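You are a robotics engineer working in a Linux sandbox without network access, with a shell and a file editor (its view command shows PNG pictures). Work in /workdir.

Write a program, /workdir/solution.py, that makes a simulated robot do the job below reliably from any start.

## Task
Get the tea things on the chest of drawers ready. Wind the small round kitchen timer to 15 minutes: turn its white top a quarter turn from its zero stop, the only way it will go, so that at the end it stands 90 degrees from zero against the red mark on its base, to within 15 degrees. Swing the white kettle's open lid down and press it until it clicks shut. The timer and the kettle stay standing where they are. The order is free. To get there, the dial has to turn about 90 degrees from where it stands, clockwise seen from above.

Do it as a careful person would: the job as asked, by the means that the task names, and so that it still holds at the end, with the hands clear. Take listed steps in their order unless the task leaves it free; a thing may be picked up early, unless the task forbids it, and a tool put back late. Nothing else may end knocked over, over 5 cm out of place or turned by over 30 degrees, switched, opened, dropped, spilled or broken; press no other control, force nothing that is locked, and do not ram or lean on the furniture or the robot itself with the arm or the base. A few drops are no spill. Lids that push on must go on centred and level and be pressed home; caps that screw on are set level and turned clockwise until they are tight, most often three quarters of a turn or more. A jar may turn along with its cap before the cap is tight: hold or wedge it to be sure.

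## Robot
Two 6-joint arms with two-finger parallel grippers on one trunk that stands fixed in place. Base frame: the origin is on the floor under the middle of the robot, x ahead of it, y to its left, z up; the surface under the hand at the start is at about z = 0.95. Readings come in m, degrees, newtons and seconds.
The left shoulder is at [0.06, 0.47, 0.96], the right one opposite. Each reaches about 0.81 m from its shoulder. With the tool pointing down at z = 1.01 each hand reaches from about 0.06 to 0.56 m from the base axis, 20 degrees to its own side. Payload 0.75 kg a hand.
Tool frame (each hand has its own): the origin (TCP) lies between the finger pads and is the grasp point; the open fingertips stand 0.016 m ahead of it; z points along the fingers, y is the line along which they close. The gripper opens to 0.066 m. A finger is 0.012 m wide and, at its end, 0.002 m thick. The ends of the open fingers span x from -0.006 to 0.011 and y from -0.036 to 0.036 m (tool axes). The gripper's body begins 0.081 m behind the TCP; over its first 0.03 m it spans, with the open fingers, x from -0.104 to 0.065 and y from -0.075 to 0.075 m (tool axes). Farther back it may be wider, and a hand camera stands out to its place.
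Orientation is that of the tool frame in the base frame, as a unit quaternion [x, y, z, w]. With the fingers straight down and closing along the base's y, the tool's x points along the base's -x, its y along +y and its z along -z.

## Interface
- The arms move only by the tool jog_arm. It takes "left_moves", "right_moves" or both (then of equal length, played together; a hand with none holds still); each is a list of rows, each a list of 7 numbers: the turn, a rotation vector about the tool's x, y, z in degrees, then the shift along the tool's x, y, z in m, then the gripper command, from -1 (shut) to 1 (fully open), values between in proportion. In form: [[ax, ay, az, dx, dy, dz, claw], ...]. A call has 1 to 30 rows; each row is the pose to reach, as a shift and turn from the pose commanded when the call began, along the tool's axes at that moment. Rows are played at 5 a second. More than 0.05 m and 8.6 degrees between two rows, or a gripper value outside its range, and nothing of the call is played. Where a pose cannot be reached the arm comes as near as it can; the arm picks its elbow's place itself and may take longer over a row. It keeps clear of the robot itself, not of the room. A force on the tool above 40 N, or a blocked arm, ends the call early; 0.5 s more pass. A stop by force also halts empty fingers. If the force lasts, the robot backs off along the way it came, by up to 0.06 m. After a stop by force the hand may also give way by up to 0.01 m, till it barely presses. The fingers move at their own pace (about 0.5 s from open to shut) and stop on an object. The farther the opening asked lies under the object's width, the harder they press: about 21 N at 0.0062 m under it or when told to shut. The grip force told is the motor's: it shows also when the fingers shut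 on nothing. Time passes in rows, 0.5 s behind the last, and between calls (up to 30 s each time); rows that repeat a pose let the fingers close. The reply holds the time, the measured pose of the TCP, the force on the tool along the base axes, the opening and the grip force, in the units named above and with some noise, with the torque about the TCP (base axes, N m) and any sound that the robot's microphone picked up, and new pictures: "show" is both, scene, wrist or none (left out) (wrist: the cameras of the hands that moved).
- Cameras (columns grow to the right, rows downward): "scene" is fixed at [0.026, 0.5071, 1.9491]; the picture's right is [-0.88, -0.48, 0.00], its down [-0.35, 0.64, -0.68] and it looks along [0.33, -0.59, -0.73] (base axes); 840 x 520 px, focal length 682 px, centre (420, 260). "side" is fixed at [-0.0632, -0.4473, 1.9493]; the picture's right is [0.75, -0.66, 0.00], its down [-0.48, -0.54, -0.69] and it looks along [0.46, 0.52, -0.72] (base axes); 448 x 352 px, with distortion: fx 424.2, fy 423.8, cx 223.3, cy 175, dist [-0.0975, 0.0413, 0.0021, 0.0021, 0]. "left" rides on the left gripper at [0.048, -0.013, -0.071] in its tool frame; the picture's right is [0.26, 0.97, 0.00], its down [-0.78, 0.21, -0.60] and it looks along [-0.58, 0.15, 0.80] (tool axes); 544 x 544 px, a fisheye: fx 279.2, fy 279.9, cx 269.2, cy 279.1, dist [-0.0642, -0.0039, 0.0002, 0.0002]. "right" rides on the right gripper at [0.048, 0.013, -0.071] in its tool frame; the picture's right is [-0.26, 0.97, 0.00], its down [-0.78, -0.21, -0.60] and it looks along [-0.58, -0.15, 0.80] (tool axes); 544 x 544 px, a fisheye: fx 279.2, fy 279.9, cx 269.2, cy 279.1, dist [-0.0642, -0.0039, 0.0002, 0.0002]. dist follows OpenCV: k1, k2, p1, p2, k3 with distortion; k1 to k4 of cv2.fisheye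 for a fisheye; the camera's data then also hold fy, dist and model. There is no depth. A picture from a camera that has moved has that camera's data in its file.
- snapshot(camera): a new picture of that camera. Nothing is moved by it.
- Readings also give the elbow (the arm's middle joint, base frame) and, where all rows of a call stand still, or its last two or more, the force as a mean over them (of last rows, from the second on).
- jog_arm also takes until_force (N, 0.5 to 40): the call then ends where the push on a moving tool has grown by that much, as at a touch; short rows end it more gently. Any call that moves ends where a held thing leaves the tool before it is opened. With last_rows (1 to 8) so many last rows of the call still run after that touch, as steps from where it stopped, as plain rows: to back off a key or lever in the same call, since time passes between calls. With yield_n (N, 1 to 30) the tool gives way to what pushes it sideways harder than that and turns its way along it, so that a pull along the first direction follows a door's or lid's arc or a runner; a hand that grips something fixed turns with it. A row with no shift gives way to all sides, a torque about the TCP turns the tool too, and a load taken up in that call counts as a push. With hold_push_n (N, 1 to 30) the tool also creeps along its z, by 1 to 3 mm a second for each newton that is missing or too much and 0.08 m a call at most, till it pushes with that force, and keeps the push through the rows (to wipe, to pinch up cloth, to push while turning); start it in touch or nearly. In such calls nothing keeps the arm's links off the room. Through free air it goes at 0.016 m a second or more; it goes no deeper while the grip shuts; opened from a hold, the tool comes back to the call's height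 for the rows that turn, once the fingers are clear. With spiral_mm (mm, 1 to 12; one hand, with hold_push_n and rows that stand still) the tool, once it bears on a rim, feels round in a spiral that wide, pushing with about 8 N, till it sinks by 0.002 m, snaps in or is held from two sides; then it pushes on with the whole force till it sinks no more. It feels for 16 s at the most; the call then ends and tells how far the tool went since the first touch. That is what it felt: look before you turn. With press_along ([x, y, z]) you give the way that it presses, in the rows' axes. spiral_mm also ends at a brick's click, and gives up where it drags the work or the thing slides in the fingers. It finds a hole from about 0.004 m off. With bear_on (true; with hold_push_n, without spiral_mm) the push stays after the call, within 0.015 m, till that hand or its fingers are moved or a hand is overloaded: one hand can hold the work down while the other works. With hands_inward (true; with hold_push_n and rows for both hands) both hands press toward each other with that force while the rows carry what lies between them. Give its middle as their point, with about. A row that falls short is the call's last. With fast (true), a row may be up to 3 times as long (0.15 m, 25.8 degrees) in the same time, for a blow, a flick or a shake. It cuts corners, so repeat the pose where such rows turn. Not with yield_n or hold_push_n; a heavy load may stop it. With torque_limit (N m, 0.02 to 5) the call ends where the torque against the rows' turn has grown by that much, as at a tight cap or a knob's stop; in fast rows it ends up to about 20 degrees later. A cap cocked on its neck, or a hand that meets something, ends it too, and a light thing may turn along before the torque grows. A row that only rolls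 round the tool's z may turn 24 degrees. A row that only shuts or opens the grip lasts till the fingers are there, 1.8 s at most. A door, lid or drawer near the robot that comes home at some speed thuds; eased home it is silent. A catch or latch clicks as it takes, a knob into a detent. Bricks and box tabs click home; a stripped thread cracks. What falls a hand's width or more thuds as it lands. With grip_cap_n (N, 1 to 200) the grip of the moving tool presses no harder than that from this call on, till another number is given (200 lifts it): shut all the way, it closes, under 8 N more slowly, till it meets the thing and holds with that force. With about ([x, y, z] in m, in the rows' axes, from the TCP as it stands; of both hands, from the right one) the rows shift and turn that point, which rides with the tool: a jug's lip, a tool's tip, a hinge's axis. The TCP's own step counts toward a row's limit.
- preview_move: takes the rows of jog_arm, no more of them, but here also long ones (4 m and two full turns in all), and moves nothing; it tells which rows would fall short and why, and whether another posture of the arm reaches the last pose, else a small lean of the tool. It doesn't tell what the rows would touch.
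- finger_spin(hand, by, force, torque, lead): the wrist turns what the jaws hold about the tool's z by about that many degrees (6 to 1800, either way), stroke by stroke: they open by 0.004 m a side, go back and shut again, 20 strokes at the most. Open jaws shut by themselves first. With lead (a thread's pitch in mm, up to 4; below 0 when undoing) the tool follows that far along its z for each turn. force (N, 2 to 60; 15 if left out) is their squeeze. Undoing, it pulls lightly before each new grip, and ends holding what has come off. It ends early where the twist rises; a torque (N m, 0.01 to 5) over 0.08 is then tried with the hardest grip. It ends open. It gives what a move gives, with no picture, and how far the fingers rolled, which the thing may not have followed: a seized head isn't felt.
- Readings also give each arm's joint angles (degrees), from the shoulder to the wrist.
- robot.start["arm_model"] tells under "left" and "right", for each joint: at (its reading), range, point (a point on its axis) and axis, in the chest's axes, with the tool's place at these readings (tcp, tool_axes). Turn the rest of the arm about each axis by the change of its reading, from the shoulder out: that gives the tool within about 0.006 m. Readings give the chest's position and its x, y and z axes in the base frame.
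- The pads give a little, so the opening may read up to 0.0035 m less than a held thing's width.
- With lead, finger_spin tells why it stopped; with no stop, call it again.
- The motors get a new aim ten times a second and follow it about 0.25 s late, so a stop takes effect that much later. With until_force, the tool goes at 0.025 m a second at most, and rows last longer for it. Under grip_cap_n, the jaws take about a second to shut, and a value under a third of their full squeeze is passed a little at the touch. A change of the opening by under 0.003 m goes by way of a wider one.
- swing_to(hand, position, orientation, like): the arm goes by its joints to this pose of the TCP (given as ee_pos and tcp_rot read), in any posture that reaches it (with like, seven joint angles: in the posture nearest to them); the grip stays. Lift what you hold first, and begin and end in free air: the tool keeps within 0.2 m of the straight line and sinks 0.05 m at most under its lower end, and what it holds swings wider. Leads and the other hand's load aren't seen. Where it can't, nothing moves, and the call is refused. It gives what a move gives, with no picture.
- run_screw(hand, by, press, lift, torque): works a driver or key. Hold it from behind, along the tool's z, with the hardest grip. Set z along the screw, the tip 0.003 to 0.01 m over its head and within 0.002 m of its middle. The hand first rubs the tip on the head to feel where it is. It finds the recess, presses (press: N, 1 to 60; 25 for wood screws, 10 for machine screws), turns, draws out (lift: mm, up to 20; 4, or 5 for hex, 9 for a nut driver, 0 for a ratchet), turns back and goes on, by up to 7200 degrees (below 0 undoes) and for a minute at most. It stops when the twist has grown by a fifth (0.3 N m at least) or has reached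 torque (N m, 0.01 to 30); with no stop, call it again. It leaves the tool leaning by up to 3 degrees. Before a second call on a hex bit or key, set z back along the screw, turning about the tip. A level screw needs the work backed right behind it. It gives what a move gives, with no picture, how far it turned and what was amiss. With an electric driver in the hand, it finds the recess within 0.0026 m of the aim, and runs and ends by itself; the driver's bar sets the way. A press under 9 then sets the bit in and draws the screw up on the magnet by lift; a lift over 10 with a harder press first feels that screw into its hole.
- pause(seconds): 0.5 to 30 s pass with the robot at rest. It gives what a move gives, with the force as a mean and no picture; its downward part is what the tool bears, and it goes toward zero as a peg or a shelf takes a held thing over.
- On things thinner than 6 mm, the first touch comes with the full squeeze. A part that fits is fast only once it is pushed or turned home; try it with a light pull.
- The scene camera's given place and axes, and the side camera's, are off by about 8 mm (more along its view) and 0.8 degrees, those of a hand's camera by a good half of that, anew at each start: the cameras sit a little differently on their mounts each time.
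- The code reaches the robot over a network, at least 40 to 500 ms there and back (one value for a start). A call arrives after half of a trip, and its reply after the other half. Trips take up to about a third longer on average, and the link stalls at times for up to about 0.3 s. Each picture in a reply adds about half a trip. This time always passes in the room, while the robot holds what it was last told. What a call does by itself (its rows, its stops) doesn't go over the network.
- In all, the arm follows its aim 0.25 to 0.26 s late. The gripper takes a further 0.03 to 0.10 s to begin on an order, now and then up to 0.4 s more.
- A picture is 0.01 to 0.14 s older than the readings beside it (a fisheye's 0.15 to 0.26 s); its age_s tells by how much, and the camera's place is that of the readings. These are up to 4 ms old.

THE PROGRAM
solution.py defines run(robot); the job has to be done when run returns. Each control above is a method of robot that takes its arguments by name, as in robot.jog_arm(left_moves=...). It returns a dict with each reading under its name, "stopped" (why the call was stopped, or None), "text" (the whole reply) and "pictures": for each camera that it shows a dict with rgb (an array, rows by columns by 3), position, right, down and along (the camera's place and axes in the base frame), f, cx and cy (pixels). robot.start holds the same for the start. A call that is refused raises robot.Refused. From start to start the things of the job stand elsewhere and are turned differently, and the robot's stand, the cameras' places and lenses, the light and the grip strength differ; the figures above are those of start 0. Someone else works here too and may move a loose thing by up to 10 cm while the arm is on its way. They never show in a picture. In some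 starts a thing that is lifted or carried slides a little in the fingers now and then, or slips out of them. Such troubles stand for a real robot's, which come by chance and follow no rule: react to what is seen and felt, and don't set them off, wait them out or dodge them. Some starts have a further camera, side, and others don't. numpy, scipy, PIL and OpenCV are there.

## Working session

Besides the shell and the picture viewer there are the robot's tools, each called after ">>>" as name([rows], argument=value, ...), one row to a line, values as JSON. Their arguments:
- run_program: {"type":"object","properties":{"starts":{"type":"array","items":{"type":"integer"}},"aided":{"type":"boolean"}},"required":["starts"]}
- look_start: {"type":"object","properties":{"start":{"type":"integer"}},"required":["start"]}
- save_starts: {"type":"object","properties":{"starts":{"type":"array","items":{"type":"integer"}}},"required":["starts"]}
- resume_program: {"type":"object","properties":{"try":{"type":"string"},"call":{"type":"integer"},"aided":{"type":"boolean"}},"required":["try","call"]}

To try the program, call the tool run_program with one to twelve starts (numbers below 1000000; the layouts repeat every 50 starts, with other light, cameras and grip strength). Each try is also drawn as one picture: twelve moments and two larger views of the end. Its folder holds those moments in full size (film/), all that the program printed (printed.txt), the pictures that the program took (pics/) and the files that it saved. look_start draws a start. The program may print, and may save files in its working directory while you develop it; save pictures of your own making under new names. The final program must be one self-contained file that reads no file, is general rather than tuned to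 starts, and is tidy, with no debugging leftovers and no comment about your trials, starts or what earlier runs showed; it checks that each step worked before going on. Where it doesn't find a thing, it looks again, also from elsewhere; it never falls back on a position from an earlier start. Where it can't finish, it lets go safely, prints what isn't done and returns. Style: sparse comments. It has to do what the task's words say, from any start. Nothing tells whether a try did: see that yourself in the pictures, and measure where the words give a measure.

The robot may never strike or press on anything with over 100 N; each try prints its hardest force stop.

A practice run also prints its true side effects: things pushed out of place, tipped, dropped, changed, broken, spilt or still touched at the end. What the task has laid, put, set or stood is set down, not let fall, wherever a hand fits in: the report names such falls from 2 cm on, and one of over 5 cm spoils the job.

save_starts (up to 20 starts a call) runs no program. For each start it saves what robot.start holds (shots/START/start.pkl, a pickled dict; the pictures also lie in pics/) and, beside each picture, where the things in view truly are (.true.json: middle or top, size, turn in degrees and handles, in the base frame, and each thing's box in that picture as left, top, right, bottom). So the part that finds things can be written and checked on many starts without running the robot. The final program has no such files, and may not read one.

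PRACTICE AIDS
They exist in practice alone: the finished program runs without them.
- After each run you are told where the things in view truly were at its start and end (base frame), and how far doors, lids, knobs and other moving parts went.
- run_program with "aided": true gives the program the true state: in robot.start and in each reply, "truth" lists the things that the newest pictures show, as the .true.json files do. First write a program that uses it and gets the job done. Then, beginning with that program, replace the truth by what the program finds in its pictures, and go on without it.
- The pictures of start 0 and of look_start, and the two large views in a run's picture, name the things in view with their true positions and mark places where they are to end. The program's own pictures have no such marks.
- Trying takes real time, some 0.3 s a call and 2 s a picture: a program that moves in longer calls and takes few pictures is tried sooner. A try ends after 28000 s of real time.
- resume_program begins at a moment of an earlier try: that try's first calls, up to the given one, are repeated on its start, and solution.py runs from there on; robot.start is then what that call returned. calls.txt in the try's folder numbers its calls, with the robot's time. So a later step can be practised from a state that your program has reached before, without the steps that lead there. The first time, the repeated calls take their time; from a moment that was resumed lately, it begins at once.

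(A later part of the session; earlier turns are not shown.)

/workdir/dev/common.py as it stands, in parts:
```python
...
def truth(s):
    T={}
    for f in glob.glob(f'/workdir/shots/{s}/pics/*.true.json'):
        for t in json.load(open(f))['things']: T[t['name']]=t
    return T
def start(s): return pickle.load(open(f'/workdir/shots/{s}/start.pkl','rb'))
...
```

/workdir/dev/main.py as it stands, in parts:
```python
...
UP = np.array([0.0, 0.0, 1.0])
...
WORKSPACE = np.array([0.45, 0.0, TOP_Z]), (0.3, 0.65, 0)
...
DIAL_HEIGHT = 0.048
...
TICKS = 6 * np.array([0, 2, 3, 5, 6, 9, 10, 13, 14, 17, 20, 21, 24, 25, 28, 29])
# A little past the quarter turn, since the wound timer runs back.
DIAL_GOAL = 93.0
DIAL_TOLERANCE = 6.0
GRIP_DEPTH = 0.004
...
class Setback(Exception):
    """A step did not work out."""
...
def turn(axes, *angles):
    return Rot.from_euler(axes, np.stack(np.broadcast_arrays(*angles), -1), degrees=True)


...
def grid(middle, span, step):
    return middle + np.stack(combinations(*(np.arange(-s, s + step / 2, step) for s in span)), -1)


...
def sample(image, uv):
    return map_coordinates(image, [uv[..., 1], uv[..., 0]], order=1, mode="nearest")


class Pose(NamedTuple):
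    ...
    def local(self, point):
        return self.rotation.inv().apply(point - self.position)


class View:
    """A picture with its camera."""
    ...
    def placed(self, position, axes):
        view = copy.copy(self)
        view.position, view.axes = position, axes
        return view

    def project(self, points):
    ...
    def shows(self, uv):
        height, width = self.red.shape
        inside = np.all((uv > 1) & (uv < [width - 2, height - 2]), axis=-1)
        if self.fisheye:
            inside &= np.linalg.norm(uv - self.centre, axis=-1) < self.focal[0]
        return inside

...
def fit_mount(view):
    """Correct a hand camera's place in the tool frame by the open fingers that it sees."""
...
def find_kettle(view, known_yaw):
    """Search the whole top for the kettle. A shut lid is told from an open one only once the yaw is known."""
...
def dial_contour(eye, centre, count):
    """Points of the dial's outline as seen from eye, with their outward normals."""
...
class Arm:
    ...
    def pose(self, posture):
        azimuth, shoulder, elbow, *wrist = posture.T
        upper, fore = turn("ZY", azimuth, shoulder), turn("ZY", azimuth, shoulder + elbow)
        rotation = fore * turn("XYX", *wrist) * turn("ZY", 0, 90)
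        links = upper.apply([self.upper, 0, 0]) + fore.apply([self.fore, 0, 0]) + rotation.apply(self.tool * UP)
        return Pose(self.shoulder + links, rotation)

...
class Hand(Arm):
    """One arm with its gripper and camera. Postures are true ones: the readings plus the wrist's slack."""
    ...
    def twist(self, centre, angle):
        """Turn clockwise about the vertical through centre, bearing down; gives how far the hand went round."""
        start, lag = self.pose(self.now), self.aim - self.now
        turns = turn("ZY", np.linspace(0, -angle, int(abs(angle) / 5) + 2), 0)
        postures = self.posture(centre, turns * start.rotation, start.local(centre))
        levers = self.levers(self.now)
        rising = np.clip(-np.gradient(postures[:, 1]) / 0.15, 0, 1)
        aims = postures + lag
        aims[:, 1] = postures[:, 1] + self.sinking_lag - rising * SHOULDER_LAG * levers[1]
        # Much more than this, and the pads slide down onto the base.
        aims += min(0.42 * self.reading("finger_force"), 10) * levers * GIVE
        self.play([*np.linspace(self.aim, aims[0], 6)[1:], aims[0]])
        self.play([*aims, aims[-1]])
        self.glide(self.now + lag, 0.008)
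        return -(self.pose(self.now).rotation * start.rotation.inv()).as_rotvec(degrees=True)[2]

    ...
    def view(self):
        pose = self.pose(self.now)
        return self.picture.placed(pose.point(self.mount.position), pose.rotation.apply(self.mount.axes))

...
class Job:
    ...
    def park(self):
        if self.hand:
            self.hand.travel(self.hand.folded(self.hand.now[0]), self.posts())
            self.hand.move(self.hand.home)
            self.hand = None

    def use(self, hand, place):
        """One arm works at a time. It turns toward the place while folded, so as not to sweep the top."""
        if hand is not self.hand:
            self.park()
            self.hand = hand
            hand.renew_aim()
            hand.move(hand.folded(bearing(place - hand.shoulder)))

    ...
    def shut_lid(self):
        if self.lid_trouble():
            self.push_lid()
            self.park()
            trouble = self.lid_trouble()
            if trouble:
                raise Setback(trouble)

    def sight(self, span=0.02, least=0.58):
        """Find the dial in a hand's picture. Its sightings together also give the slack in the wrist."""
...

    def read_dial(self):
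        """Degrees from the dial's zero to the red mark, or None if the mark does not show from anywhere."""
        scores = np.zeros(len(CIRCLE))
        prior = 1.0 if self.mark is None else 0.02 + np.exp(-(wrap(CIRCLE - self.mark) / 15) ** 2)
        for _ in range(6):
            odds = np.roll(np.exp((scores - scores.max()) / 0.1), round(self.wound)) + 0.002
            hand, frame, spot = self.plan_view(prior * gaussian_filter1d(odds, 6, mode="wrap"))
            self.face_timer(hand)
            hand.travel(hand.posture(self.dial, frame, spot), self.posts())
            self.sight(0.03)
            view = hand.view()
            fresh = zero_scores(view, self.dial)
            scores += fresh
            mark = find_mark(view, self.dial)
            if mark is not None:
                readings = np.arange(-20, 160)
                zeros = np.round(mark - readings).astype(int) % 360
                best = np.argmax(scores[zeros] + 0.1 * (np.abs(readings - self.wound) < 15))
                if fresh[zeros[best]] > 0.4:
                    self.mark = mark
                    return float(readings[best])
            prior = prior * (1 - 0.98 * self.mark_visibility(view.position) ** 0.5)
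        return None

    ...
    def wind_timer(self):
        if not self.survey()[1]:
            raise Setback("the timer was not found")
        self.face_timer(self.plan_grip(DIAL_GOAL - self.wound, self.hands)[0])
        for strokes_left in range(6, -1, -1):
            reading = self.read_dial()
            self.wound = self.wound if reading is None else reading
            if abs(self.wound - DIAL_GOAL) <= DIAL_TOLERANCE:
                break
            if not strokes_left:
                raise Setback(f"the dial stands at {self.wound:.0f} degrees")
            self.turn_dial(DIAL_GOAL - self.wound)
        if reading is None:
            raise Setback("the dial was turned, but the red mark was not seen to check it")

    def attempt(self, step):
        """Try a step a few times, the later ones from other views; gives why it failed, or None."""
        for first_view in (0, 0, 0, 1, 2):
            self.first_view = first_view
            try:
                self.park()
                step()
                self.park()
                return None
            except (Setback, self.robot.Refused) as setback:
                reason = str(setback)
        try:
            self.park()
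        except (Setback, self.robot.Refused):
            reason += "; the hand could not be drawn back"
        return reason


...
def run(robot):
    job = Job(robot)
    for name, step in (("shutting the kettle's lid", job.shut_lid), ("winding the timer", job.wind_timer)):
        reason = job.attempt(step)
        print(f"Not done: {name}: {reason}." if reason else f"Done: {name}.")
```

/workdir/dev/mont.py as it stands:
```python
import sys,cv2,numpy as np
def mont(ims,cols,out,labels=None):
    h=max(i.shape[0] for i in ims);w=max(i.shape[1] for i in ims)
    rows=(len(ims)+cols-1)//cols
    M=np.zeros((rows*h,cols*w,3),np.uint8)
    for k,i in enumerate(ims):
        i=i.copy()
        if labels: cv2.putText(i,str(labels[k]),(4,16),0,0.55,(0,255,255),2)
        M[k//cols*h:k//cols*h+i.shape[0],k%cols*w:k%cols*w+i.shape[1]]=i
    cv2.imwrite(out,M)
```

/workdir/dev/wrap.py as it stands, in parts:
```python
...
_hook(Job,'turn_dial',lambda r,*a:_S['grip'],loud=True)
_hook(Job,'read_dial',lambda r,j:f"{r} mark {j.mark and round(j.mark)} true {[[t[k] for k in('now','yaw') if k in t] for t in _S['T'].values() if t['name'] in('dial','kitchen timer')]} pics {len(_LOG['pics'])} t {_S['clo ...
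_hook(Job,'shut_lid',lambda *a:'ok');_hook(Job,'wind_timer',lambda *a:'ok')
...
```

>>> save_starts(starts=[1000,1001,1002,1003,1005,1006,1007,1008,1009,1010,1012,1014,1015,1016,1017,1018,1019,1022,1029,1032])

```text
shots/1000: start.pkl, pics/000_scene.true.json, pics/000_right.true.json, pics/000_left.true.json, pics/000_side.true.json
shots/1001: start.pkl, pics/000_scene.true.json, pics/000_right.true.json, pics/000_left.true.json, pics/000_side.true.json
shots/1002: start.pkl, pics/000_scene.true.json, pics/000_right.true.json, pics/000_left.true.json, pics/000_side.true.json
shots/1003: start.pkl, pics/000_scene.true.json, pics/000_right.true.json, pics/000_left.true.json, pics/000_side.true.json
shots/1005: start.pkl, pics/000_scene.true.json, pics/000_right.true.json, pics/000_left.true.json, pics/000_side.true.json
shots/1006: start.pkl, pics/000_scene.true.json, pics/000_right.true.json, pics/000_left.true.json, pics/000_side.true.json
shots/1007: start.pkl, pics/000_scene.true.json, pics/000_right.true.json, pics/000_left.true.json, pics/000_side.true.json
shots/1008: start.pkl, pics/000_scene.true.json, pics/000_right.true.json, pics/000_left.true.json, pics/000_side.true.json
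shots/1009: start.pkl, pics/000_scene.true.json, pics/000_right.true.json, pics/000_left.true.json, pics/000_side.true.json
shots/1010: start.pkl, pics/000_scene.true.json, pics/000_right.true.json, pics/000_left.true.json, pics/000_side.true.json
shots/1012: start.pkl, pics/000_scene.true.json, pics/000_right.true.json, pics/000_left.true.json, pics/000_side.true.json
shots/1014: start.pkl, pics/000_scene.true.json, pics/000_right.true.json, pics/000_left.true.json, pics/000_side.true.json
shots/1015: start.pkl, pics/000_scene.true.json, pics/000_right.true.json, pics/000_left.true.json, pics/000_side.true.json
shots/1016: start.pkl, pics/000_scene.true.json, pics/000_right.true.json, pics/000_left.true.json, pics/000_side.true.json
shots/1017: start.pkl, pics/000_scene.true.json, pics/000_right.true.json, pics/000_left.true.json, pics/000_side.true.json
shots/1018: start.pkl, pics/000_scene.true.json, pics/000_right.true.json, pics/000_left.true.json, pics/000_side.true.json
shots/1019: start.pkl, pics/000_scene.true.json, pics/000_right.true.json, pics/000_left.true.json, pics/000_side.true.json
shots/1022: start.pkl, pics/000_scene.true.json, pics/000_right.true.json, pics/000_left.true.json, pics/000_side.true.json
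shots/1029: start.pkl, pics/000_scene.true.json, pics/000_right.true.json, pics/000_left.true.json, pics/000_side.true.json
shots/1032: start.pkl, pics/000_scene.true.json, pics/000_right.true.json, pics/000_left.true.json, pics/000_side.true.json
```

>>> save_starts(starts=[2004,2011,2013,2020,2021,2023,2024,2025,2026,2027,2028,2030,2031,2033,2034,2035,2036,2037,2038,2039])

```text
shots/2004: start.pkl, pics/000_scene.true.json, pics/000_right.true.json, pics/000_left.true.json, pics/000_side.true.json
shots/2011: start.pkl, pics/000_scene.true.json, pics/000_right.true.json, pics/000_left.true.json, pics/000_side.true.json
shots/2013: start.pkl, pics/000_scene.true.json, pics/000_right.true.json, pics/000_left.true.json, pics/000_side.true.json
shots/2020: start.pkl, pics/000_scene.true.json, pics/000_right.true.json, pics/000_left.true.json, pics/000_side.true.json
shots/2021: start.pkl, pics/000_scene.true.json, pics/000_right.true.json, pics/000_left.true.json, pics/000_side.true.json
shots/2023: start.pkl, pics/000_scene.true.json, pics/000_right.true.json, pics/000_left.true.json, pics/000_side.true.json
shots/2024: start.pkl, pics/000_scene.true.json, pics/000_right.true.json, pics/000_left.true.json, pics/000_side.true.json
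shots/2025: start.pkl, pics/000_scene.true.json, pics/000_right.true.json, pics/000_left.true.json, pics/000_side.true.json
shots/2026: start.pkl, pics/000_scene.true.json, pics/000_right.true.json, pics/000_left.true.json, pics/000_side.true.json
shots/2027: start.pkl, pics/000_scene.true.json, pics/000_right.true.json, pics/000_left.true.json, pics/000_side.true.json
shots/2028: start.pkl, pics/000_scene.true.json, pics/000_right.true.json, pics/000_left.true.json, pics/000_side.true.json
shots/2030: start.pkl, pics/000_scene.true.json, pics/000_right.true.json, pics/000_left.true.json, pics/000_side.true.json
shots/2031: start.pkl, pics/000_scene.true.json, pics/000_right.true.json, pics/000_left.true.json, pics/000_side.true.json
shots/2033: start.pkl, pics/000_scene.true.json, pics/000_right.true.json, pics/000_left.true.json, pics/000_side.true.json
shots/2034: start.pkl, pics/000_scene.true.json, pics/000_right.true.json, pics/000_left.true.json, pics/000_side.true.json
shots/2035: start.pkl, pics/000_scene.true.json, pics/000_right.true.json, pics/000_left.true.json, pics/000_side.true.json
shots/2036: start.pkl, pics/000_scene.true.json, pics/000_right.true.json, pics/000_left.true.json, pics/000_side.true.json
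shots/2037: start.pkl, pics/000_scene.true.json, pics/000_right.true.json, pics/000_left.true.json, pics/000_side.true.json
shots/2038: start.pkl, pics/000_scene.true.json, pics/000_right.true.json, pics/000_left.true.json, pics/000_side.true.json
shots/2039: start.pkl, pics/000_scene.true.json, pics/000_right.true.json, pics/000_left.true.json, pics/000_side.true.json
```

```bash
cd /workdir/dev; cat common.py | head -30; cat m1.py; ls ../shots | tr '\n' ' '
```

```text
import json,glob,pickle,numpy as np
def truth(s):
    T={}
    for f in glob.glob(f'/workdir/shots/{s}/pics/*.true.json'):
        for t in json.load(open(f))['things']: T[t['name']]=t
    return T
def start(s): return pickle.load(open(f'/workdir/shots/{s}/start.pkl','rb'))
import cv2
from mont import mont
class Cam:
    def __init__(s,d):
        s.p=np.array(d['position'],float);s.R=np.array([d['right'],d['down'],d['along']],float)
        s.f=np.array([d['f'],d.get('fy',d['f'])]);s.c=np.array([d['cx'],d['cy']]);s.k=np.array(d.get('dist',np.zeros(5)),float);s.fish=d.get('model')=='fisheye';s.rgb=d.get('rgb')
    def project(s,P):
        q=(np.asarray(P,float)-s.p)@s.R.T
        if s.fish:
            r=np.hypot(q[...,0],q[...,1])+1e-12;t=np.arctan2(r,q[...,2]);k=s.k
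            xy=q[...,:2]*(t*(1+k[0]*t**2+k[1]*t**4+k[2]*t**6+k[3]*t**8)/r)[...,None]
        else:
            x,y=q[...,0]/q[...,2],q[...,1]/q[...,2];k1,k2,p1,p2,k3=s.k;r=x*x+y*y;g=1+k1*r+k2*r*r+k3*r**3
            xy=np.stack([x*g+2*p1*x*y+p2*(r+2*x*x),y*g+p1*(r+2*y*y)+2*p2*x*y],-1)
        return xy*s.f+s.c
def ring(c,r,z,n=48):
    a=np.linspace(0,2*np.pi,n,endpoint=False);return np.stack([c[0]+r*np.cos(a),c[1]+r*np.sin(a),z+0*a],1)
def dots(im,uv,col=(0,255,0),k=1):
    for u in np.reshape(uv,(-1,2)):
        if np.all(np.abs(u)<1e4): cv2.circle(im,tuple(np.round(((u+.5)*k-.5)*8).astype(int)),8,col,-1,cv2.LINE_AA,3)
from common import *
import main
from main import *
from multiprocessing import Pool
np.set_printoptions(suppress=True,precision=1,linewidth=200)
def mount(A,pic,read):
    v=View(pic);p=A.pose(read);v=v.placed(p.local(v.position),p.rotation.inv().apply(v.axes));m,q=fit_mount(v)
    return q,np.r_[(m.position-v.position)*1000,Rot.align_vectors(m.axes,v.axes)[0].as_rotvec(degrees=True)]
def one(s):
    st=start(s);o=[]
    class R:start=st
    for side in('left','right'):
        h=Hand(R,side);o.append((f'shot {s} {side}',*mount(h,st['pictures'][side],h.read)))
    return o
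def two(f):
    o=[];st=start(int(f.split('start')[1].split('/')[0])%50)
    for i,p in enumerate(pickle.load(open(f,'rb'))['pics']):
        if p['cam'] in('left','right') and i<10:
            o.append((f'{f[8:-8]}:{i} {p["cam"]}',*mount(Arm(st,p['cam']),{**p['pic'],'rgb':cv2.imdecode(p['pic']['rgb'],1)},p['read'])))
    return o
if __name__=='__main__':
    with Pool(4) as P:R=sum(P.map(one,sorted(int(d.split('/')[-1]) for d in glob.glob('../shots/*'))),[]),sum(P.map(two,sorted(glob.glob('../runs/01[02]*/log.pkl'))),[])
    for r in R:
        print(len(r),np.percentile([x[1] for x in r],[0,5,25,50])*100,np.array([x[2] for x in r if x[1]>.8]).std(0),np.abs([x[2] for x in r if x[1]>.8]).max(0))
        for x in r:
            if x[1]<.7 or 'start5:' in x[0] or 'shot 5 ' in x[0]:print(x[0],round(x[1],2),x[2])
0 1 10 1000 1001 1002 1003 1005 1006 1007 1008 1009 1010 1012 1014 1015 1016 1017 1018 1019 1022 1029 1032 11 12 13 14 15 16 17 18 19 2 20 2004 2011 2013 2020 2021 2023 2024 2025 2026 2027 2028 2030 2031 2033 2034 2035 2036 2037 2038 2039 21 22 23 24 25 26 27 28 29 3 30 31 32 33 34 35 36 37 38 39 4 5 6 7 8 9 
```

```bash
cd /workdir/dev; cat > m4.py <<'E'
from common import *
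from main import *
from multiprocessing import Pool
np.set_printoptions(suppress=True,precision=2,linewidth=200)
def dscore(view):
    places = grid(WORKSPACE[0]+DIAL_HEIGHT*UP,WORKSPACE[1], 0.005)
    hub = view.project(places)[:, None]
    spokes = view.project(dial_contour(view.position, places, 16)[0]) - hub
    inner, outer = hub + 0.75 * spokes, hub + 1.25 * spokes
    warmth = view.red - view.green
    white = np.minimum(sample(view.blue, inner), sample(view.blue, hub + 0.3 * spokes))
    step = np.clip((white - sample(view.blue, outer)) / 0.7, -1, 1)
    brown = np.clip((sample(warmth, outer) - sample(warmth, inner)) / 0.1, -1, 1)
    return places,((0.7 * step + 0.3 * brown) * view.shows(outer)).mean(axis=1)
def one(s):
    st=start(s);T=truth(s);o=[s]
    class R:start=st
    for side in('left','right'):
        h=Hand(R,side);v=View(st['pictures'][side]);p=h.pose(h.read);o.append(fit_mount(v.placed(p.local(v.position),p.rotation.inv().apply(v.axes)))[1])
    for cam in('scene','side'):
        if cam not in st['pictures']:o+=[np.nan]*5;continue
        v=View(st['pictures'][cam]);k=find_kettle(v,None)
        P,S=dscore(v);near=np.linalg.norm(P-T['dial']['centre'],axis=1)<.06
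        o+=[np.linalg.norm((k.foot-T['kettle lid']['pivot']-[0,.062,0])[:2])*100,k.yaw] if k else [-1,-1]
        o+=[S[near].max(),S[~near].max(),v.rgb.mean()]
    return o
if __name__=='__main__':
    with Pool(4) as P:R=np.array(P.map(one,sorted(int(d.split('/')[-1]) for d in glob.glob('../shots/*'))))
    print('start mountL mountR | kerr yaw dial false bright | side same')
    print(np.nanpercentile(R,[0,5,50,95,100],axis=0))
    for r in R:
        if r[1:3].min()<.75 or abs(r[4]-90)>12 or r[5]<.85 or r[6]>.75 or np.isnan(r[8]) or abs(r[9]-90)>15 or r[10]<.8 or r[11]>.78:print(r)
E
python m4.py
```

```text
start mountL mountR | kerr yaw dial false bright | side same
[[   0.      0.6     0.85    0.28   86.67    0.94    0.5    86.2     0.14   87.85    0.91    0.52   82.18]
 [   3.95    0.65    0.88    0.54   88.29    1.      0.53   95.84    0.23   88.58    0.97    0.54   89.55]
 [ 519.5     0.74    0.94    1.65   90.27    1.      0.61  113.03    0.99   90.55    1.      0.61  112.65]
 [2035.05    0.84    0.96    3.35   92.4     1.      0.7   136.05    2.44   92.18    1.      0.68  139.82]
 [2039.      0.87    0.98    4.13   93.34    1.      0.74  153.5     4.31   93.78    1.      0.7   152.4 ]]
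[ 2.    0.73  0.88  1.52 92.07  1.    0.54 93.09  0.59 89.85  1.    0.65 95.8 ]
[  3.     0.74   0.96   1.28  89.46   1.     0.68 146.34   3.27  90.44   1.     0.6  119.38]
[  4.     0.73   0.95   1.56  88.31   1.     0.67 118.81   1.04  90.93   1.     0.56 114.79]
[  8.     0.68   0.89   2.45  90.02   1.     0.59 119.57   0.8   89.41   1.     0.52 124.54]
[  9.     0.75   0.92   2.55  89.42   1.     0.64 104.82   0.5   91.98   1.     0.55 109.02]
[ 10.     0.75   0.94   2.42  89.7    1.     0.5  111.23   1.22  91.65   1.     0.57  82.18]
[ 11.     0.68   0.94   1.89  91.16   1.     0.65 118.62   1.08  92.22   1.     0.58 107.94]
[ 14.     0.72   0.95   1.46  89.61   1.     0.68 113.17   0.42  91.5    1.     0.6  118.39]
[ 17.     0.75   0.94   1.66  91.38   1.     0.66  96.8    1.08  92.12   1.     0.59 107.63]
[ 19.     0.69   0.95   3.71  91.26   1.     0.63 128.24   1.37  89.36   1.     0.68 123.63]
[ 21.     0.71   0.94   1.04  90.86   1.     0.53 109.57   0.95  89.24   1.     0.64 121.81]
[ 22.     0.73   0.93   2.73  90.99   1.     0.7  119.78   1.    91.15   1.     0.58  95.94]
[ 24.     0.67   0.85   2.75  88.82   1.     0.72 112.11   1.12  90.04   1.     0.64 106.83]
[ 25.     0.65   0.93   1.31  91.16   1.     0.53 102.47   0.23  88.79   1.     0.67  94.59]
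[ 28.     0.65   0.91   1.86  91.47   1.     0.57 106.49   2.44  88.73   1.     0.65 104.11]
[ 29.     0.72   0.9    1.31  89.72   1.     0.61 107.62   2.22  91.72   1.     0.57  85.8 ]
[ 30.     0.75   0.92   0.83  87.76   1.     0.64 131.1    4.31  88.27   0.92   0.63 128.07]
[ 33.     0.72   0.94   2.95  90.36   1.     0.59 125.29   0.52  89.69   1.     0.65 111.76]
[ 34.     0.72   0.98   0.85  89.3    1.     0.64 118.6    1.57  91.79   1.     0.53  98.42]
[ 35.     0.7    0.97   2.63  88.46   1.     0.57 117.83   0.58  90.2    1.     0.64 107.68]
[ 37.     0.74   0.95   1.    86.67   1.     0.63 118.83   1.33  90.86   1.     0.58 135.35]
[ 38.     0.73   0.86   4.04  91.05   1.     0.62 125.76   1.09  90.17   1.     0.57 106.31]
[ 39.     0.67   0.95   2.23  91.72   1.     0.61 130.54   0.99  92.02   1.     0.58 125.38]
[1000.      0.71    0.93    2.67   92.96    1.      0.66  143.46    1.83   90.15    1.      0.54  137.83]
[1002.      0.73    0.89    1.06   91.8     1.      0.64  102.27    1.1    90.2     1.      0.64  119.78]
[1003.      0.73    0.87    0.35   88.47    1.      0.74  106.56    0.62   89.97    1.      0.56  112.59]
[1005.      0.68    0.91    0.98   87.86    1.      0.64  100.22    0.45   91.24    1.      0.55  132.35]
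[1014.      0.74    0.91    0.85   87.43    1.      0.59  111.7     1.97   89.56    1.      0.59  129.23]
[1015.      0.74    0.92    2.97   90.08    0.95    0.54   91.54    0.84   90.07    1.      0.68  106.72]
[1016.      0.73    0.91    1.32   93.34    1.      0.68  120.15    0.14   92.49    1.      0.61  119.19]
[1017.      0.69    0.92    3.07   89.57    1.      0.59  114.42    0.77   88.59    1.      0.66  100.02]
[1022.      0.7     0.91    2.06   91.41    1.      0.58  129.9     1.12   89.49    1.      0.6   134.11]
[1029.      0.73    0.9     1.16   89.96    1.      0.66  101.12    2.46   91.11    1.      0.59   97.11]
[2004.      0.69    0.93    0.28   88.66    1.      0.58  102.99    1.44   89.31    1.      0.69  124.05]
[2020.      0.73    0.9     0.95   90.64    1.      0.65  123.14    0.32   92.18    1.      0.65  113.9 ]
[2021.      0.7     0.95    2.35   91.92    1.      0.59  130.09    0.98   91.7     1.      0.63   89.57]
[2023.      0.65    0.97    2.31   92.06    1.      0.58  126.78    1.32   88.6     1.      0.68  104.92]
[2025.      0.65    0.93    3.3    88.94    1.      0.59  120.7     1.42   91.32    0.95    0.57  100.5 ]
[2027.      0.73    0.95    2.19   89.32    1.      0.58  116.32    0.8    88.48    1.      0.7   132.02]
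[2028.      0.73    0.87    2.     89.36    1.      0.65  112.9     0.69   90.67    1.      0.6   118.32]
[2030.      0.74    0.94    0.74   90.39    1.      0.63   99.41    0.23   89.49    1.      0.66   91.47]
[2034.      0.72    0.9     0.54   91.86    1.      0.64  106.2     1.04   89.99    0.95    0.62  115.18]
[2035.      0.67    0.96    2.14   88.84    1.      0.61  113.74    0.99   87.85    1.      0.66  118.83]
[2038.      0.6     0.92    2.16   89.6     1.      0.53  109.48    0.77   91.89    1.      0.6   100.98]
```

```bash
cd /workdir/dev; python - <<'E'
s=open('main.py').read()
def rep(a,b):
    global s
    assert s.count(a)==1,a
    s=s.replace(a,b)
rep('''            if trouble:
                raise Setback(trouble)
''','''            if trouble:
                raise Setback(trouble)
        return "shut with a click"
''')
rep('''        if reading is None:
            raise Setback("the dial was turned, but the red mark was not seen to check it")
''','''        if reading is None:
            return f"turned by about {self.wound:.0f} degrees, but NOT CHECKED: the red mark could not be read"
        return f"wound to {reading:.0f} degrees"
''')
rep('''gives why it failed, or None."""''','''gives how it went."""''')
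rep('''                step()
                self.park()
                return None
''','''                outcome = step()
                self.park()
                return outcome
''')
rep('''                reason = str(setback)
''','''                outcome = f"NOT DONE: {setback}"
''')
rep('''            reason += "; the hand could not be drawn back"
        return reason
''','''            outcome += "; the hand could not be drawn back"
        return outcome
''')
s=s[:s.index('    for name, step in (("shutting')]+'''    print("Kettle lid:", job.attempt(job.shut_lid))
    print("Timer:", job.attempt(job.wind_timer))
'''
rep("# Much more than this, and the pads slide down onto the base.","# The downward push stays within what the pads can hold by friction.")
open('main.py','w').write(s)
E
cat > x4.py <<'E'

find_mark=lambda *a:None
E
cat main.py wrap.py x4.py > ../solution.py; python -m pyflakes main.py; awk 'length>120' main.py
```

```text
python3.13: No module named pyflakes
```

>>> run_program(starts=[1010,1015,1006,2027], aided=true)

```text
start 1010: the program ran to its end; ended at 318 s after 204 calls; force stops 0; side effects: none; picture: runs/019_start1010/film.png
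truly, at the start (base frame, m): dial middle [0.397, -0.017, 0.998], turned to 0.0 degrees (shut 0.0, open 355.0); kettle lid middle [0.551, -0.113, 1.206], turned to 81.8 degrees (shut 0.0, open 82.0); sponge middle [0.355, -0.398, 0.966]; wood cleaner bottle trigger middle [0.565, -0.473, 1.175], turned to -0.0 degrees (shut 0.0, open 20.0); wood cleaner bottle middle [0.565, -0.51, 1.085], turned -90.0 degrees; kettle switch middle [0.453, -0.115, 0.972], turned to 0.0 degrees (shut 0.0, open 14.0)
truly, at the end (base frame, m): dial middle [0.396, -0.019, 0.998], turned to 73.0 degrees (shut 0.0, open 355.0); kettle lid middle [0.551, -0.063, 1.149], turned to -0.0 degrees (shut 0.0, open 82.0); sponge middle [0.355, -0.398, 0.966]; wood cleaner bottle trigger middle [0.565, -0.473, 1.175], turned to -0.0 degrees (shut 0.0, open 20.0); wood cleaner bottle middle [0.565, -0.51, 1.085], turned -90.0 degrees; kettle switch middle [0.453, -0.115, 0.972], turned to 0.0 degrees (shut 0.0, open 14.0)
truly, parts that move: dial turns from 0 (shut) to 355 (open) degrees: 0 at the start, 0 to 81.3 on the way, 73 at the end; kettle lid turns from 0 (shut) to 82 (open) degrees: 81.8 at the start, -0 to 81.8 on the way, -0 at the end; wood cleaner bottle trigger turns from 0 (shut) to 20 (open) degrees: -0 at the start, -0 to -0 on the way, -0 at the end; kettle switch turns from 0 (shut) to 14 (open) degrees: 0 at the start, 0 to 0 on the way, 0 at the end; top chest drawer slides from 0 (shut) to 343 (open) mm: 0 at the start, 0 to 0 on the way, 0 at the end; second chest drawer slides from 0 (shut) to 343 (open) mm: 0 at the start, 0 to 0 on the way, 0 at the end
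Kettle lid: shut with a click
  read_dial None mark None true [[0.0], [-44.0]] pics 20 t 102.0
  turn_dial right head 45 lean 27.5 stroke 46
  read_dial None mark None true [[38.1], [-45.0]] pics 38 t 212.2
  turn_dial right head 45 lean 27.5 stroke 46
  read_dial None mark None true [[73.7], [-47.0]] pics 56 t 310.9
Timer: turned by about 94 degrees, but NOT CHECKED: the red mark could not be read

start 1015: the program ran to its end; ended at 208 s after 105 calls; force stops 0; side effects: none; picture: runs/019_start1015/film.png
truly, at the start (base frame, m): dial middle [0.414, 0.173, 0.998], turned to 0.0 degrees (shut 0.0, open 355.0); kettle lid middle [0.551, -0.063, 1.206], turned to 81.8 degrees (shut 0.0, open 82.0); sponge middle [0.355, -0.32, 0.966]; wood cleaner bottle trigger middle [0.565, -0.423, 1.175], turned to -0.0 degrees (shut 0.0, open 20.0); wood cleaner bottle middle [0.565, -0.46, 1.085], turned -90.0 degrees; kitchen timer middle [0.414, 0.173, 0.967], turned 67.0 degrees
truly, at the end (base frame, m): dial middle [0.413, 0.173, 0.998], turned to 85.5 degrees (shut 0.0, open 355.0); kettle lid middle [0.551, -0.013, 1.149], turned to -0.0 degrees (shut 0.0, open 82.0); sponge middle [0.355, -0.32, 0.966]; wood cleaner bottle trigger middle [0.565, -0.423, 1.175], turned to -0.0 degrees (shut 0.0, open 20.0); wood cleaner bottle middle [0.565, -0.46, 1.085], turned -90.0 degrees; kitchen timer middle [0.413, 0.173, 0.967], turned 67.0 degrees
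truly, parts that move: dial turns from 0 (shut) to 355 (open) degrees: 0 at the start, 0 to 92.5 on the way, 85.5 at the end; kettle lid turns from 0 (shut) to 82 (open) degrees: 81.8 at the start, -0 to 81.8 on the way, -0 at the end; wood cleaner bottle trigger turns from 0 (shut) to 20 (open) degrees: -0 at the start, -0 to -0 on the way, -0 at the end; kettle switch turns from 0 (shut) to 14 (open) degrees: 0 at the start, 0 to 0 on the way, 0 at the end; top chest drawer slides from 0 (shut) to 343 (open) mm: 0 at the start, 0 to 0 on the way, 0 at the end
Kettle lid: shut with a click
  read_dial None mark None true [[0.0], [67.0]] pics 15 t 107.6
  turn_dial left head 6 lean 0.0 stroke 93
  read_dial None mark None true [[86.4], [67.0]] pics 24 t 198.3
Timer: turned by about 93 degrees, but NOT CHECKED: the red mark could not be read

start 1006: the program ran to its end; ended at 245 s after 140 calls; force stops 0; side effects: none; picture: runs/019_start1006/film.png
truly, at the start (base frame, m): dial middle [0.412, -0.083, 0.998], turned to 0.0 degrees (shut 0.0, open 355.0); kettle lid middle [0.551, -0.013, 1.206], turned to 81.8 degrees (shut 0.0, open 82.0); sponge middle [0.394, -0.4, 0.966]; wood cleaner bottle trigger middle [0.565, -0.373, 1.175], turned to -0.0 degrees (shut 0.0, open 20.0); wood cleaner bottle middle [0.565, -0.41, 1.085], turned -90.0 degrees; kitchen timer middle [0.412, -0.083, 0.967], turned 79.0 degrees
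truly, at the end (base frame, m): dial middle [0.412, -0.084, 0.998], turned to 84.2 degrees (shut 0.0, open 355.0); kettle lid middle [0.551, 0.037, 1.149], turned to -0.0 degrees (shut 0.0, open 82.0); sponge middle [0.394, -0.4, 0.966]; wood cleaner bottle trigger middle [0.565, -0.373, 1.175], turned to -0.0 degrees (shut 0.0, open 20.0); wood cleaner bottle middle [0.565, -0.41, 1.085], turned -90.0 degrees; kitchen timer middle [0.412, -0.084, 0.967], turned 77.0 degrees
truly, parts that move: dial turns from 0 (shut) to 355 (open) degrees: 0 at the start, 0 to 92.1 on the way, 84.2 at the end; kettle lid turns from 0 (shut) to 82 (open) degrees: 81.8 at the start, -0 to 81.8 on the way, -0 at the end; wood cleaner bottle trigger turns from 0 (shut) to 20 (open) degrees: -0 at the start, -0 to -0 on the way, -0 at the end; kettle switch turns from 0 (shut) to 14 (open) degrees: 0 at the start, 0 to 0 on the way, 0 at the end; top chest drawer slides from 0 (shut) to 343 (open) mm: 0 at the start, 0 to 0 on the way, 0 at the end; second chest drawer slides from 0 (shut) to 343 (open) mm: 0 at the start, 0 to 0 on the way, 0 at the end
Kettle lid: shut with a click
  read_dial None mark None true [[0.0], [79.0]] pics 19 t 114.8
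  turn_dial right head 94 lean 15.0 stroke 93
  read_dial None mark None true [[85.0], [77.0]] pics 36 t 237.2
Timer: turned by about 93 degrees, but NOT CHECKED: the red mark could not be read

start 2027: the program ran to its end; ended at 204 s after 104 calls; force stops 0; side effects: none; picture: runs/019_start2027/film.png
truly, at the start (base frame, m): dial middle [0.397, -0.201, 0.998], turned to 0.0 degrees (shut 0.0, open 355.0); kettle lid middle [0.551, -0.113, 1.206], turned to 81.8 degrees (shut 0.0, open 82.0); sponge middle [0.413, -0.5, 0.966]; wood cleaner bottle trigger middle [0.565, -0.473, 1.175], turned to -0.0 degrees (shut 0.0, open 20.0); wood cleaner bottle middle [0.565, -0.51, 1.085], turned -90.0 degrees; kitchen timer middle [0.397, -0.201, 0.967], turned 18.0 degrees; kettle switch middle [0.453, -0.115, 0.972], turned to 0.0 degrees (shut 0.0, open 14.0)
truly, at the end (base frame, m): dial middle [0.396, -0.201, 0.998], turned to 85.1 degrees (shut 0.0, open 355.0); kettle lid middle [0.551, -0.063, 1.149], turned to -0.0 degrees (shut 0.0, open 82.0); sponge middle [0.413, -0.5, 0.966]; wood cleaner bottle trigger middle [0.565, -0.473, 1.175], turned to -0.0 degrees (shut 0.0, open 20.0); wood cleaner bottle middle [0.565, -0.51, 1.085], turned -90.0 degrees; kitchen timer middle [0.396, -0.201, 0.967], turned 18.0 degrees; kettle switch middle [0.453, -0.115, 0.972], turned to 0.0 degrees (shut 0.0, open 14.0)
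truly, parts that move: dial turns from 0 (shut) to 355 (open) degrees: 0 at the start, 0 to 92.4 on the way, 85.1 at the end; kettle lid turns from 0 (shut) to 82 (open) degrees: 81.8 at the start, -0 to 81.8 on the way, -0 at the end; wood cleaner bottle trigger turns from 0 (shut) to 20 (open) degrees: -0 at the start, -0 to -0 on the way, -0 at the end; kettle switch turns from 0 (shut) to 14 (open) degrees: 0 at the start, 0 to 0 on the way, 0 at the end; top chest drawer slides from 0 (shut) to 343 (open) mm: 0 at the start, 0 to 0 on the way, 0 at the end; second chest drawer slides from 0 (shut) to 343 (open) mm: 0 at the start, 0 to 0 on the way, 0 at the end
Kettle lid: shut with a click
  read_dial None mark None true [[0.0], [18.0]] pics 15 t 108.1
  turn_dial right head 157 lean 0.0 stroke 93
  read_dial None mark None true [[85.8], [18.0]] pics 24 t 196.3
Timer: turned by about 93 degrees, but NOT CHECKED: the red mark could not be read
```

```bash
cd /workdir/dev; python - <<'E'
s=open('main.py').read()
def rep(a,b):
    global s
    assert s.count(a)==1,a
    s=s.replace(a,b)
rep('''# A little past the quarter turn, since the wound timer runs back.
DIAL_GOAL = 93.0
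''','''# The wound timer runs back by one turn an hour, so the goal lies a little past the quarter turn.
DIAL_SPEED = 360 / 3600
DIAL_GOAL = 93.0
''')
rep('''    def read_dial(self):
        """Degrees from the dial's zero to the red mark, or None if the mark does not show from anywhere."""''',
'''    def read_dial(self, looks):
        """Degrees from the dial's zero to the red mark, or None if that many looks do not show them."""''')
rep('''        for _ in range(6):
            odds''','''        for _ in range(looks):
            odds''')
rep('''        for strokes_left in range(6, -1, -1):
            reading = self.read_dial()
            self.wound = self.wound if reading is None else reading
''','''        reading = self.wound
        for strokes_left in range(6, -1, -1):
            began = self.hand.reply["clock"]
            reading = self.read_dial(1 if reading is None else 6)
            run_back = min(DIAL_SPEED * (self.hand.reply["clock"] - began), self.wound)
            self.wound = self.wound - run_back if reading is None else reading
''')
open('main.py','w').write(s)
E
sed -i "s/_hook(Job,'read_dial',lambda r,j:/_hook(Job,'read_dial',lambda r,j,*a:/" wrap.py
cat > x4.py <<'E'

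_fm=find_mark
def find_mark(v,c):
    j=_S['job']
    return _fm(v,c) if j.mark is None and c[1]>0.05 else None
E
cat main.py wrap.py x4.py > ../solution.py; awk 'length>120' main.py
```

```text
(no output)
```

>>> run_program(starts=[1010,1014], aided=true)

```text
start 1010: the program ran to its end; ended at 179 s after 116 calls; force stops 0; side effects: none; picture: runs/020_start1010/film.png
truly, at the start (base frame, m): dial middle [0.397, -0.017, 0.998], turned to 0.0 degrees (shut 0.0, open 355.0); kettle lid middle [0.551, -0.113, 1.206], turned to 81.8 degrees (shut 0.0, open 82.0); sponge middle [0.355, -0.398, 0.966]; wood cleaner bottle trigger middle [0.565, -0.473, 1.175], turned to -0.0 degrees (shut 0.0, open 20.0); wood cleaner bottle middle [0.565, -0.51, 1.085], turned -90.0 degrees; kettle switch middle [0.453, -0.115, 0.972], turned to 0.0 degrees (shut 0.0, open 14.0)
truly, at the end (base frame, m): dial middle [0.398, -0.019, 0.998], turned to 84.6 degrees (shut 0.0, open 355.0); kettle lid middle [0.551, -0.063, 1.149], turned to -0.0 degrees (shut 0.0, open 82.0); sponge middle [0.355, -0.398, 0.966]; wood cleaner bottle trigger middle [0.565, -0.473, 1.175], turned to -0.0 degrees (shut 0.0, open 20.0); wood cleaner bottle middle [0.565, -0.51, 1.085], turned -90.0 degrees; kettle switch middle [0.453, -0.115, 0.972], turned to 0.0 degrees (shut 0.0, open 14.0)
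truly, parts that move: dial turns from 0 (shut) to 355 (open) degrees: 0 at the start, 0 to 86.2 on the way, 84.6 at the end; kettle lid turns from 0 (shut) to 82 (open) degrees: 81.8 at the start, -0 to 81.8 on the way, -0 at the end; wood cleaner bottle trigger turns from 0 (shut) to 20 (open) degrees: -0 at the start, -0 to -0 on the way, -0 at the end; kettle switch turns from 0 (shut) to 14 (open) degrees: 0 at the start, 0 to 0 on the way, 0 at the end; top chest drawer slides from 0 (shut) to 343 (open) mm: 0 at the start, 0 to 0 on the way, 0 at the end; second chest drawer slides from 0 (shut) to 343 (open) mm: 0 at the start, 0 to 0 on the way, 0 at the end
Kettle lid: shut with a click
  read_dial None mark None true [[0.0], [-44.0]] pics 20 t 101.7
  turn_dial right head 45 lean 30.0 stroke 46
  read_dial None mark None true [[45.1], [-45.0]] pics 24 t 142.4
  turn_dial right head 45 lean 30.0 stroke 47
  read_dial None mark None true [[85.2], [-49.0]] pics 28 t 172.6
Timer: turned by about 93 degrees, but NOT CHECKED: the red mark could not be read

start 1014: the program ran to its end; ended at 156 s after 86 calls; force stops 0; side effects: none; picture: runs/020_start1014/film.png
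truly, at the start (base frame, m): dial middle [0.414, 0.125, 0.998], turned to 0.0 degrees (shut 0.0, open 355.0); kettle lid middle [0.551, -0.063, 1.206], turned to 81.8 degrees (shut 0.0, open 82.0); sponge middle [0.355, -0.328, 0.966]; wood cleaner bottle trigger middle [0.565, -0.423, 1.175], turned to -0.0 degrees (shut 0.0, open 20.0); wood cleaner bottle middle [0.565, -0.46, 1.085], turned -90.0 degrees; kitchen timer middle [0.414, 0.125, 0.967], turned -104.0 degrees
truly, at the end (base frame, m): dial middle [0.414, 0.125, 0.998], turned to 86.8 degrees (shut 0.0, open 355.0); kettle lid middle [0.551, -0.013, 1.149], turned to -0.0 degrees (shut 0.0, open 82.0); sponge middle [0.355, -0.328, 0.966]; wood cleaner bottle trigger middle [0.565, -0.423, 1.175], turned to -0.0 degrees (shut 0.0, open 20.0); wood cleaner bottle middle [0.565, -0.46, 1.085], turned -90.0 degrees; kitchen timer middle [0.414, 0.125, 0.967], turned -104.0 degrees
truly, parts that move: dial turns from 0 (shut) to 355 (open) degrees: 0 at the start, 0 to 92.2 on the way, 86.8 at the end; kettle lid turns from 0 (shut) to 82 (open) degrees: 81.8 at the start, -0 to 81.8 on the way, -0 at the end; wood cleaner bottle trigger turns from 0 (shut) to 20 (open) degrees: -0 at the start, -0 to -0 on the way, -0 at the end; kettle switch turns from 0 (shut) to 14 (open) degrees: 0 at the start, 0 to 0 on the way, 0 at the end; top chest drawer slides from 0 (shut) to 343 (open) mm: 0 at the start, 0 to 0 on the way, 0 at the end
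Kettle lid: shut with a click
  read_dial 0.0 mark 166 true [[0.0], [-104.0]] pics 10 t 60.5
  turn_dial left head -78 lean 0.0 stroke 93
  read_dial None mark 166 true [[87.4], [-104.0]] pics 19 t 149.3
Timer: turned by about 88 degrees, but NOT CHECKED: the red mark could not be read
```

```bash
cd /workdir; cp dev/main.py solution.py; cp dev/main.py dev/main_v3.py; python - <<'E'
import ast,re
s=open('solution.py').read();t=ast.parse(s)
names=[n.name for n in ast.walk(t) if isinstance(n,(ast.FunctionDef,ast.ClassDef))]+[x.id for n in t.body if isinstance(n,ast.Assign) for x in ast.walk(n) if isinstance(x,ast.Name) and isinstance(x.ctx,ast.Store)]+[a.asname or a.name for n in t.body if isinstance(n,(ast.Import,ast.ImportFrom)) for a in n.names]
print('unused',[n for n in set(names) if len(re.findall(r'\b'+n+r'\b',s))<2])
E
grep -n '#' solution.py; grep -n 'open(\|truth\|pickle' solution.py
```

```text
unused []
17:# Outline of the open finger on the +y side (tool frame); edges are (from, to, samples).
24:# The hand as balls: x, y, z in the tool frame, and radius.
31:# The kettle's own axes: origin at its foot, x toward the spout. The lid's: origin at the hinge, z outward.
41:# The print on the dial in degrees from its zero: numerals with their widths, and ticks, alike on both halves.
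44:# The wound timer runs back by one turn an hour, so the goal lies a little past the quarter turn.
52:# Degrees by which a joint trails, per lever (m per degree): the shoulder as it rises, and each joint per newton.
518:        # The downward push stays within what the pads can hold by friction.
```

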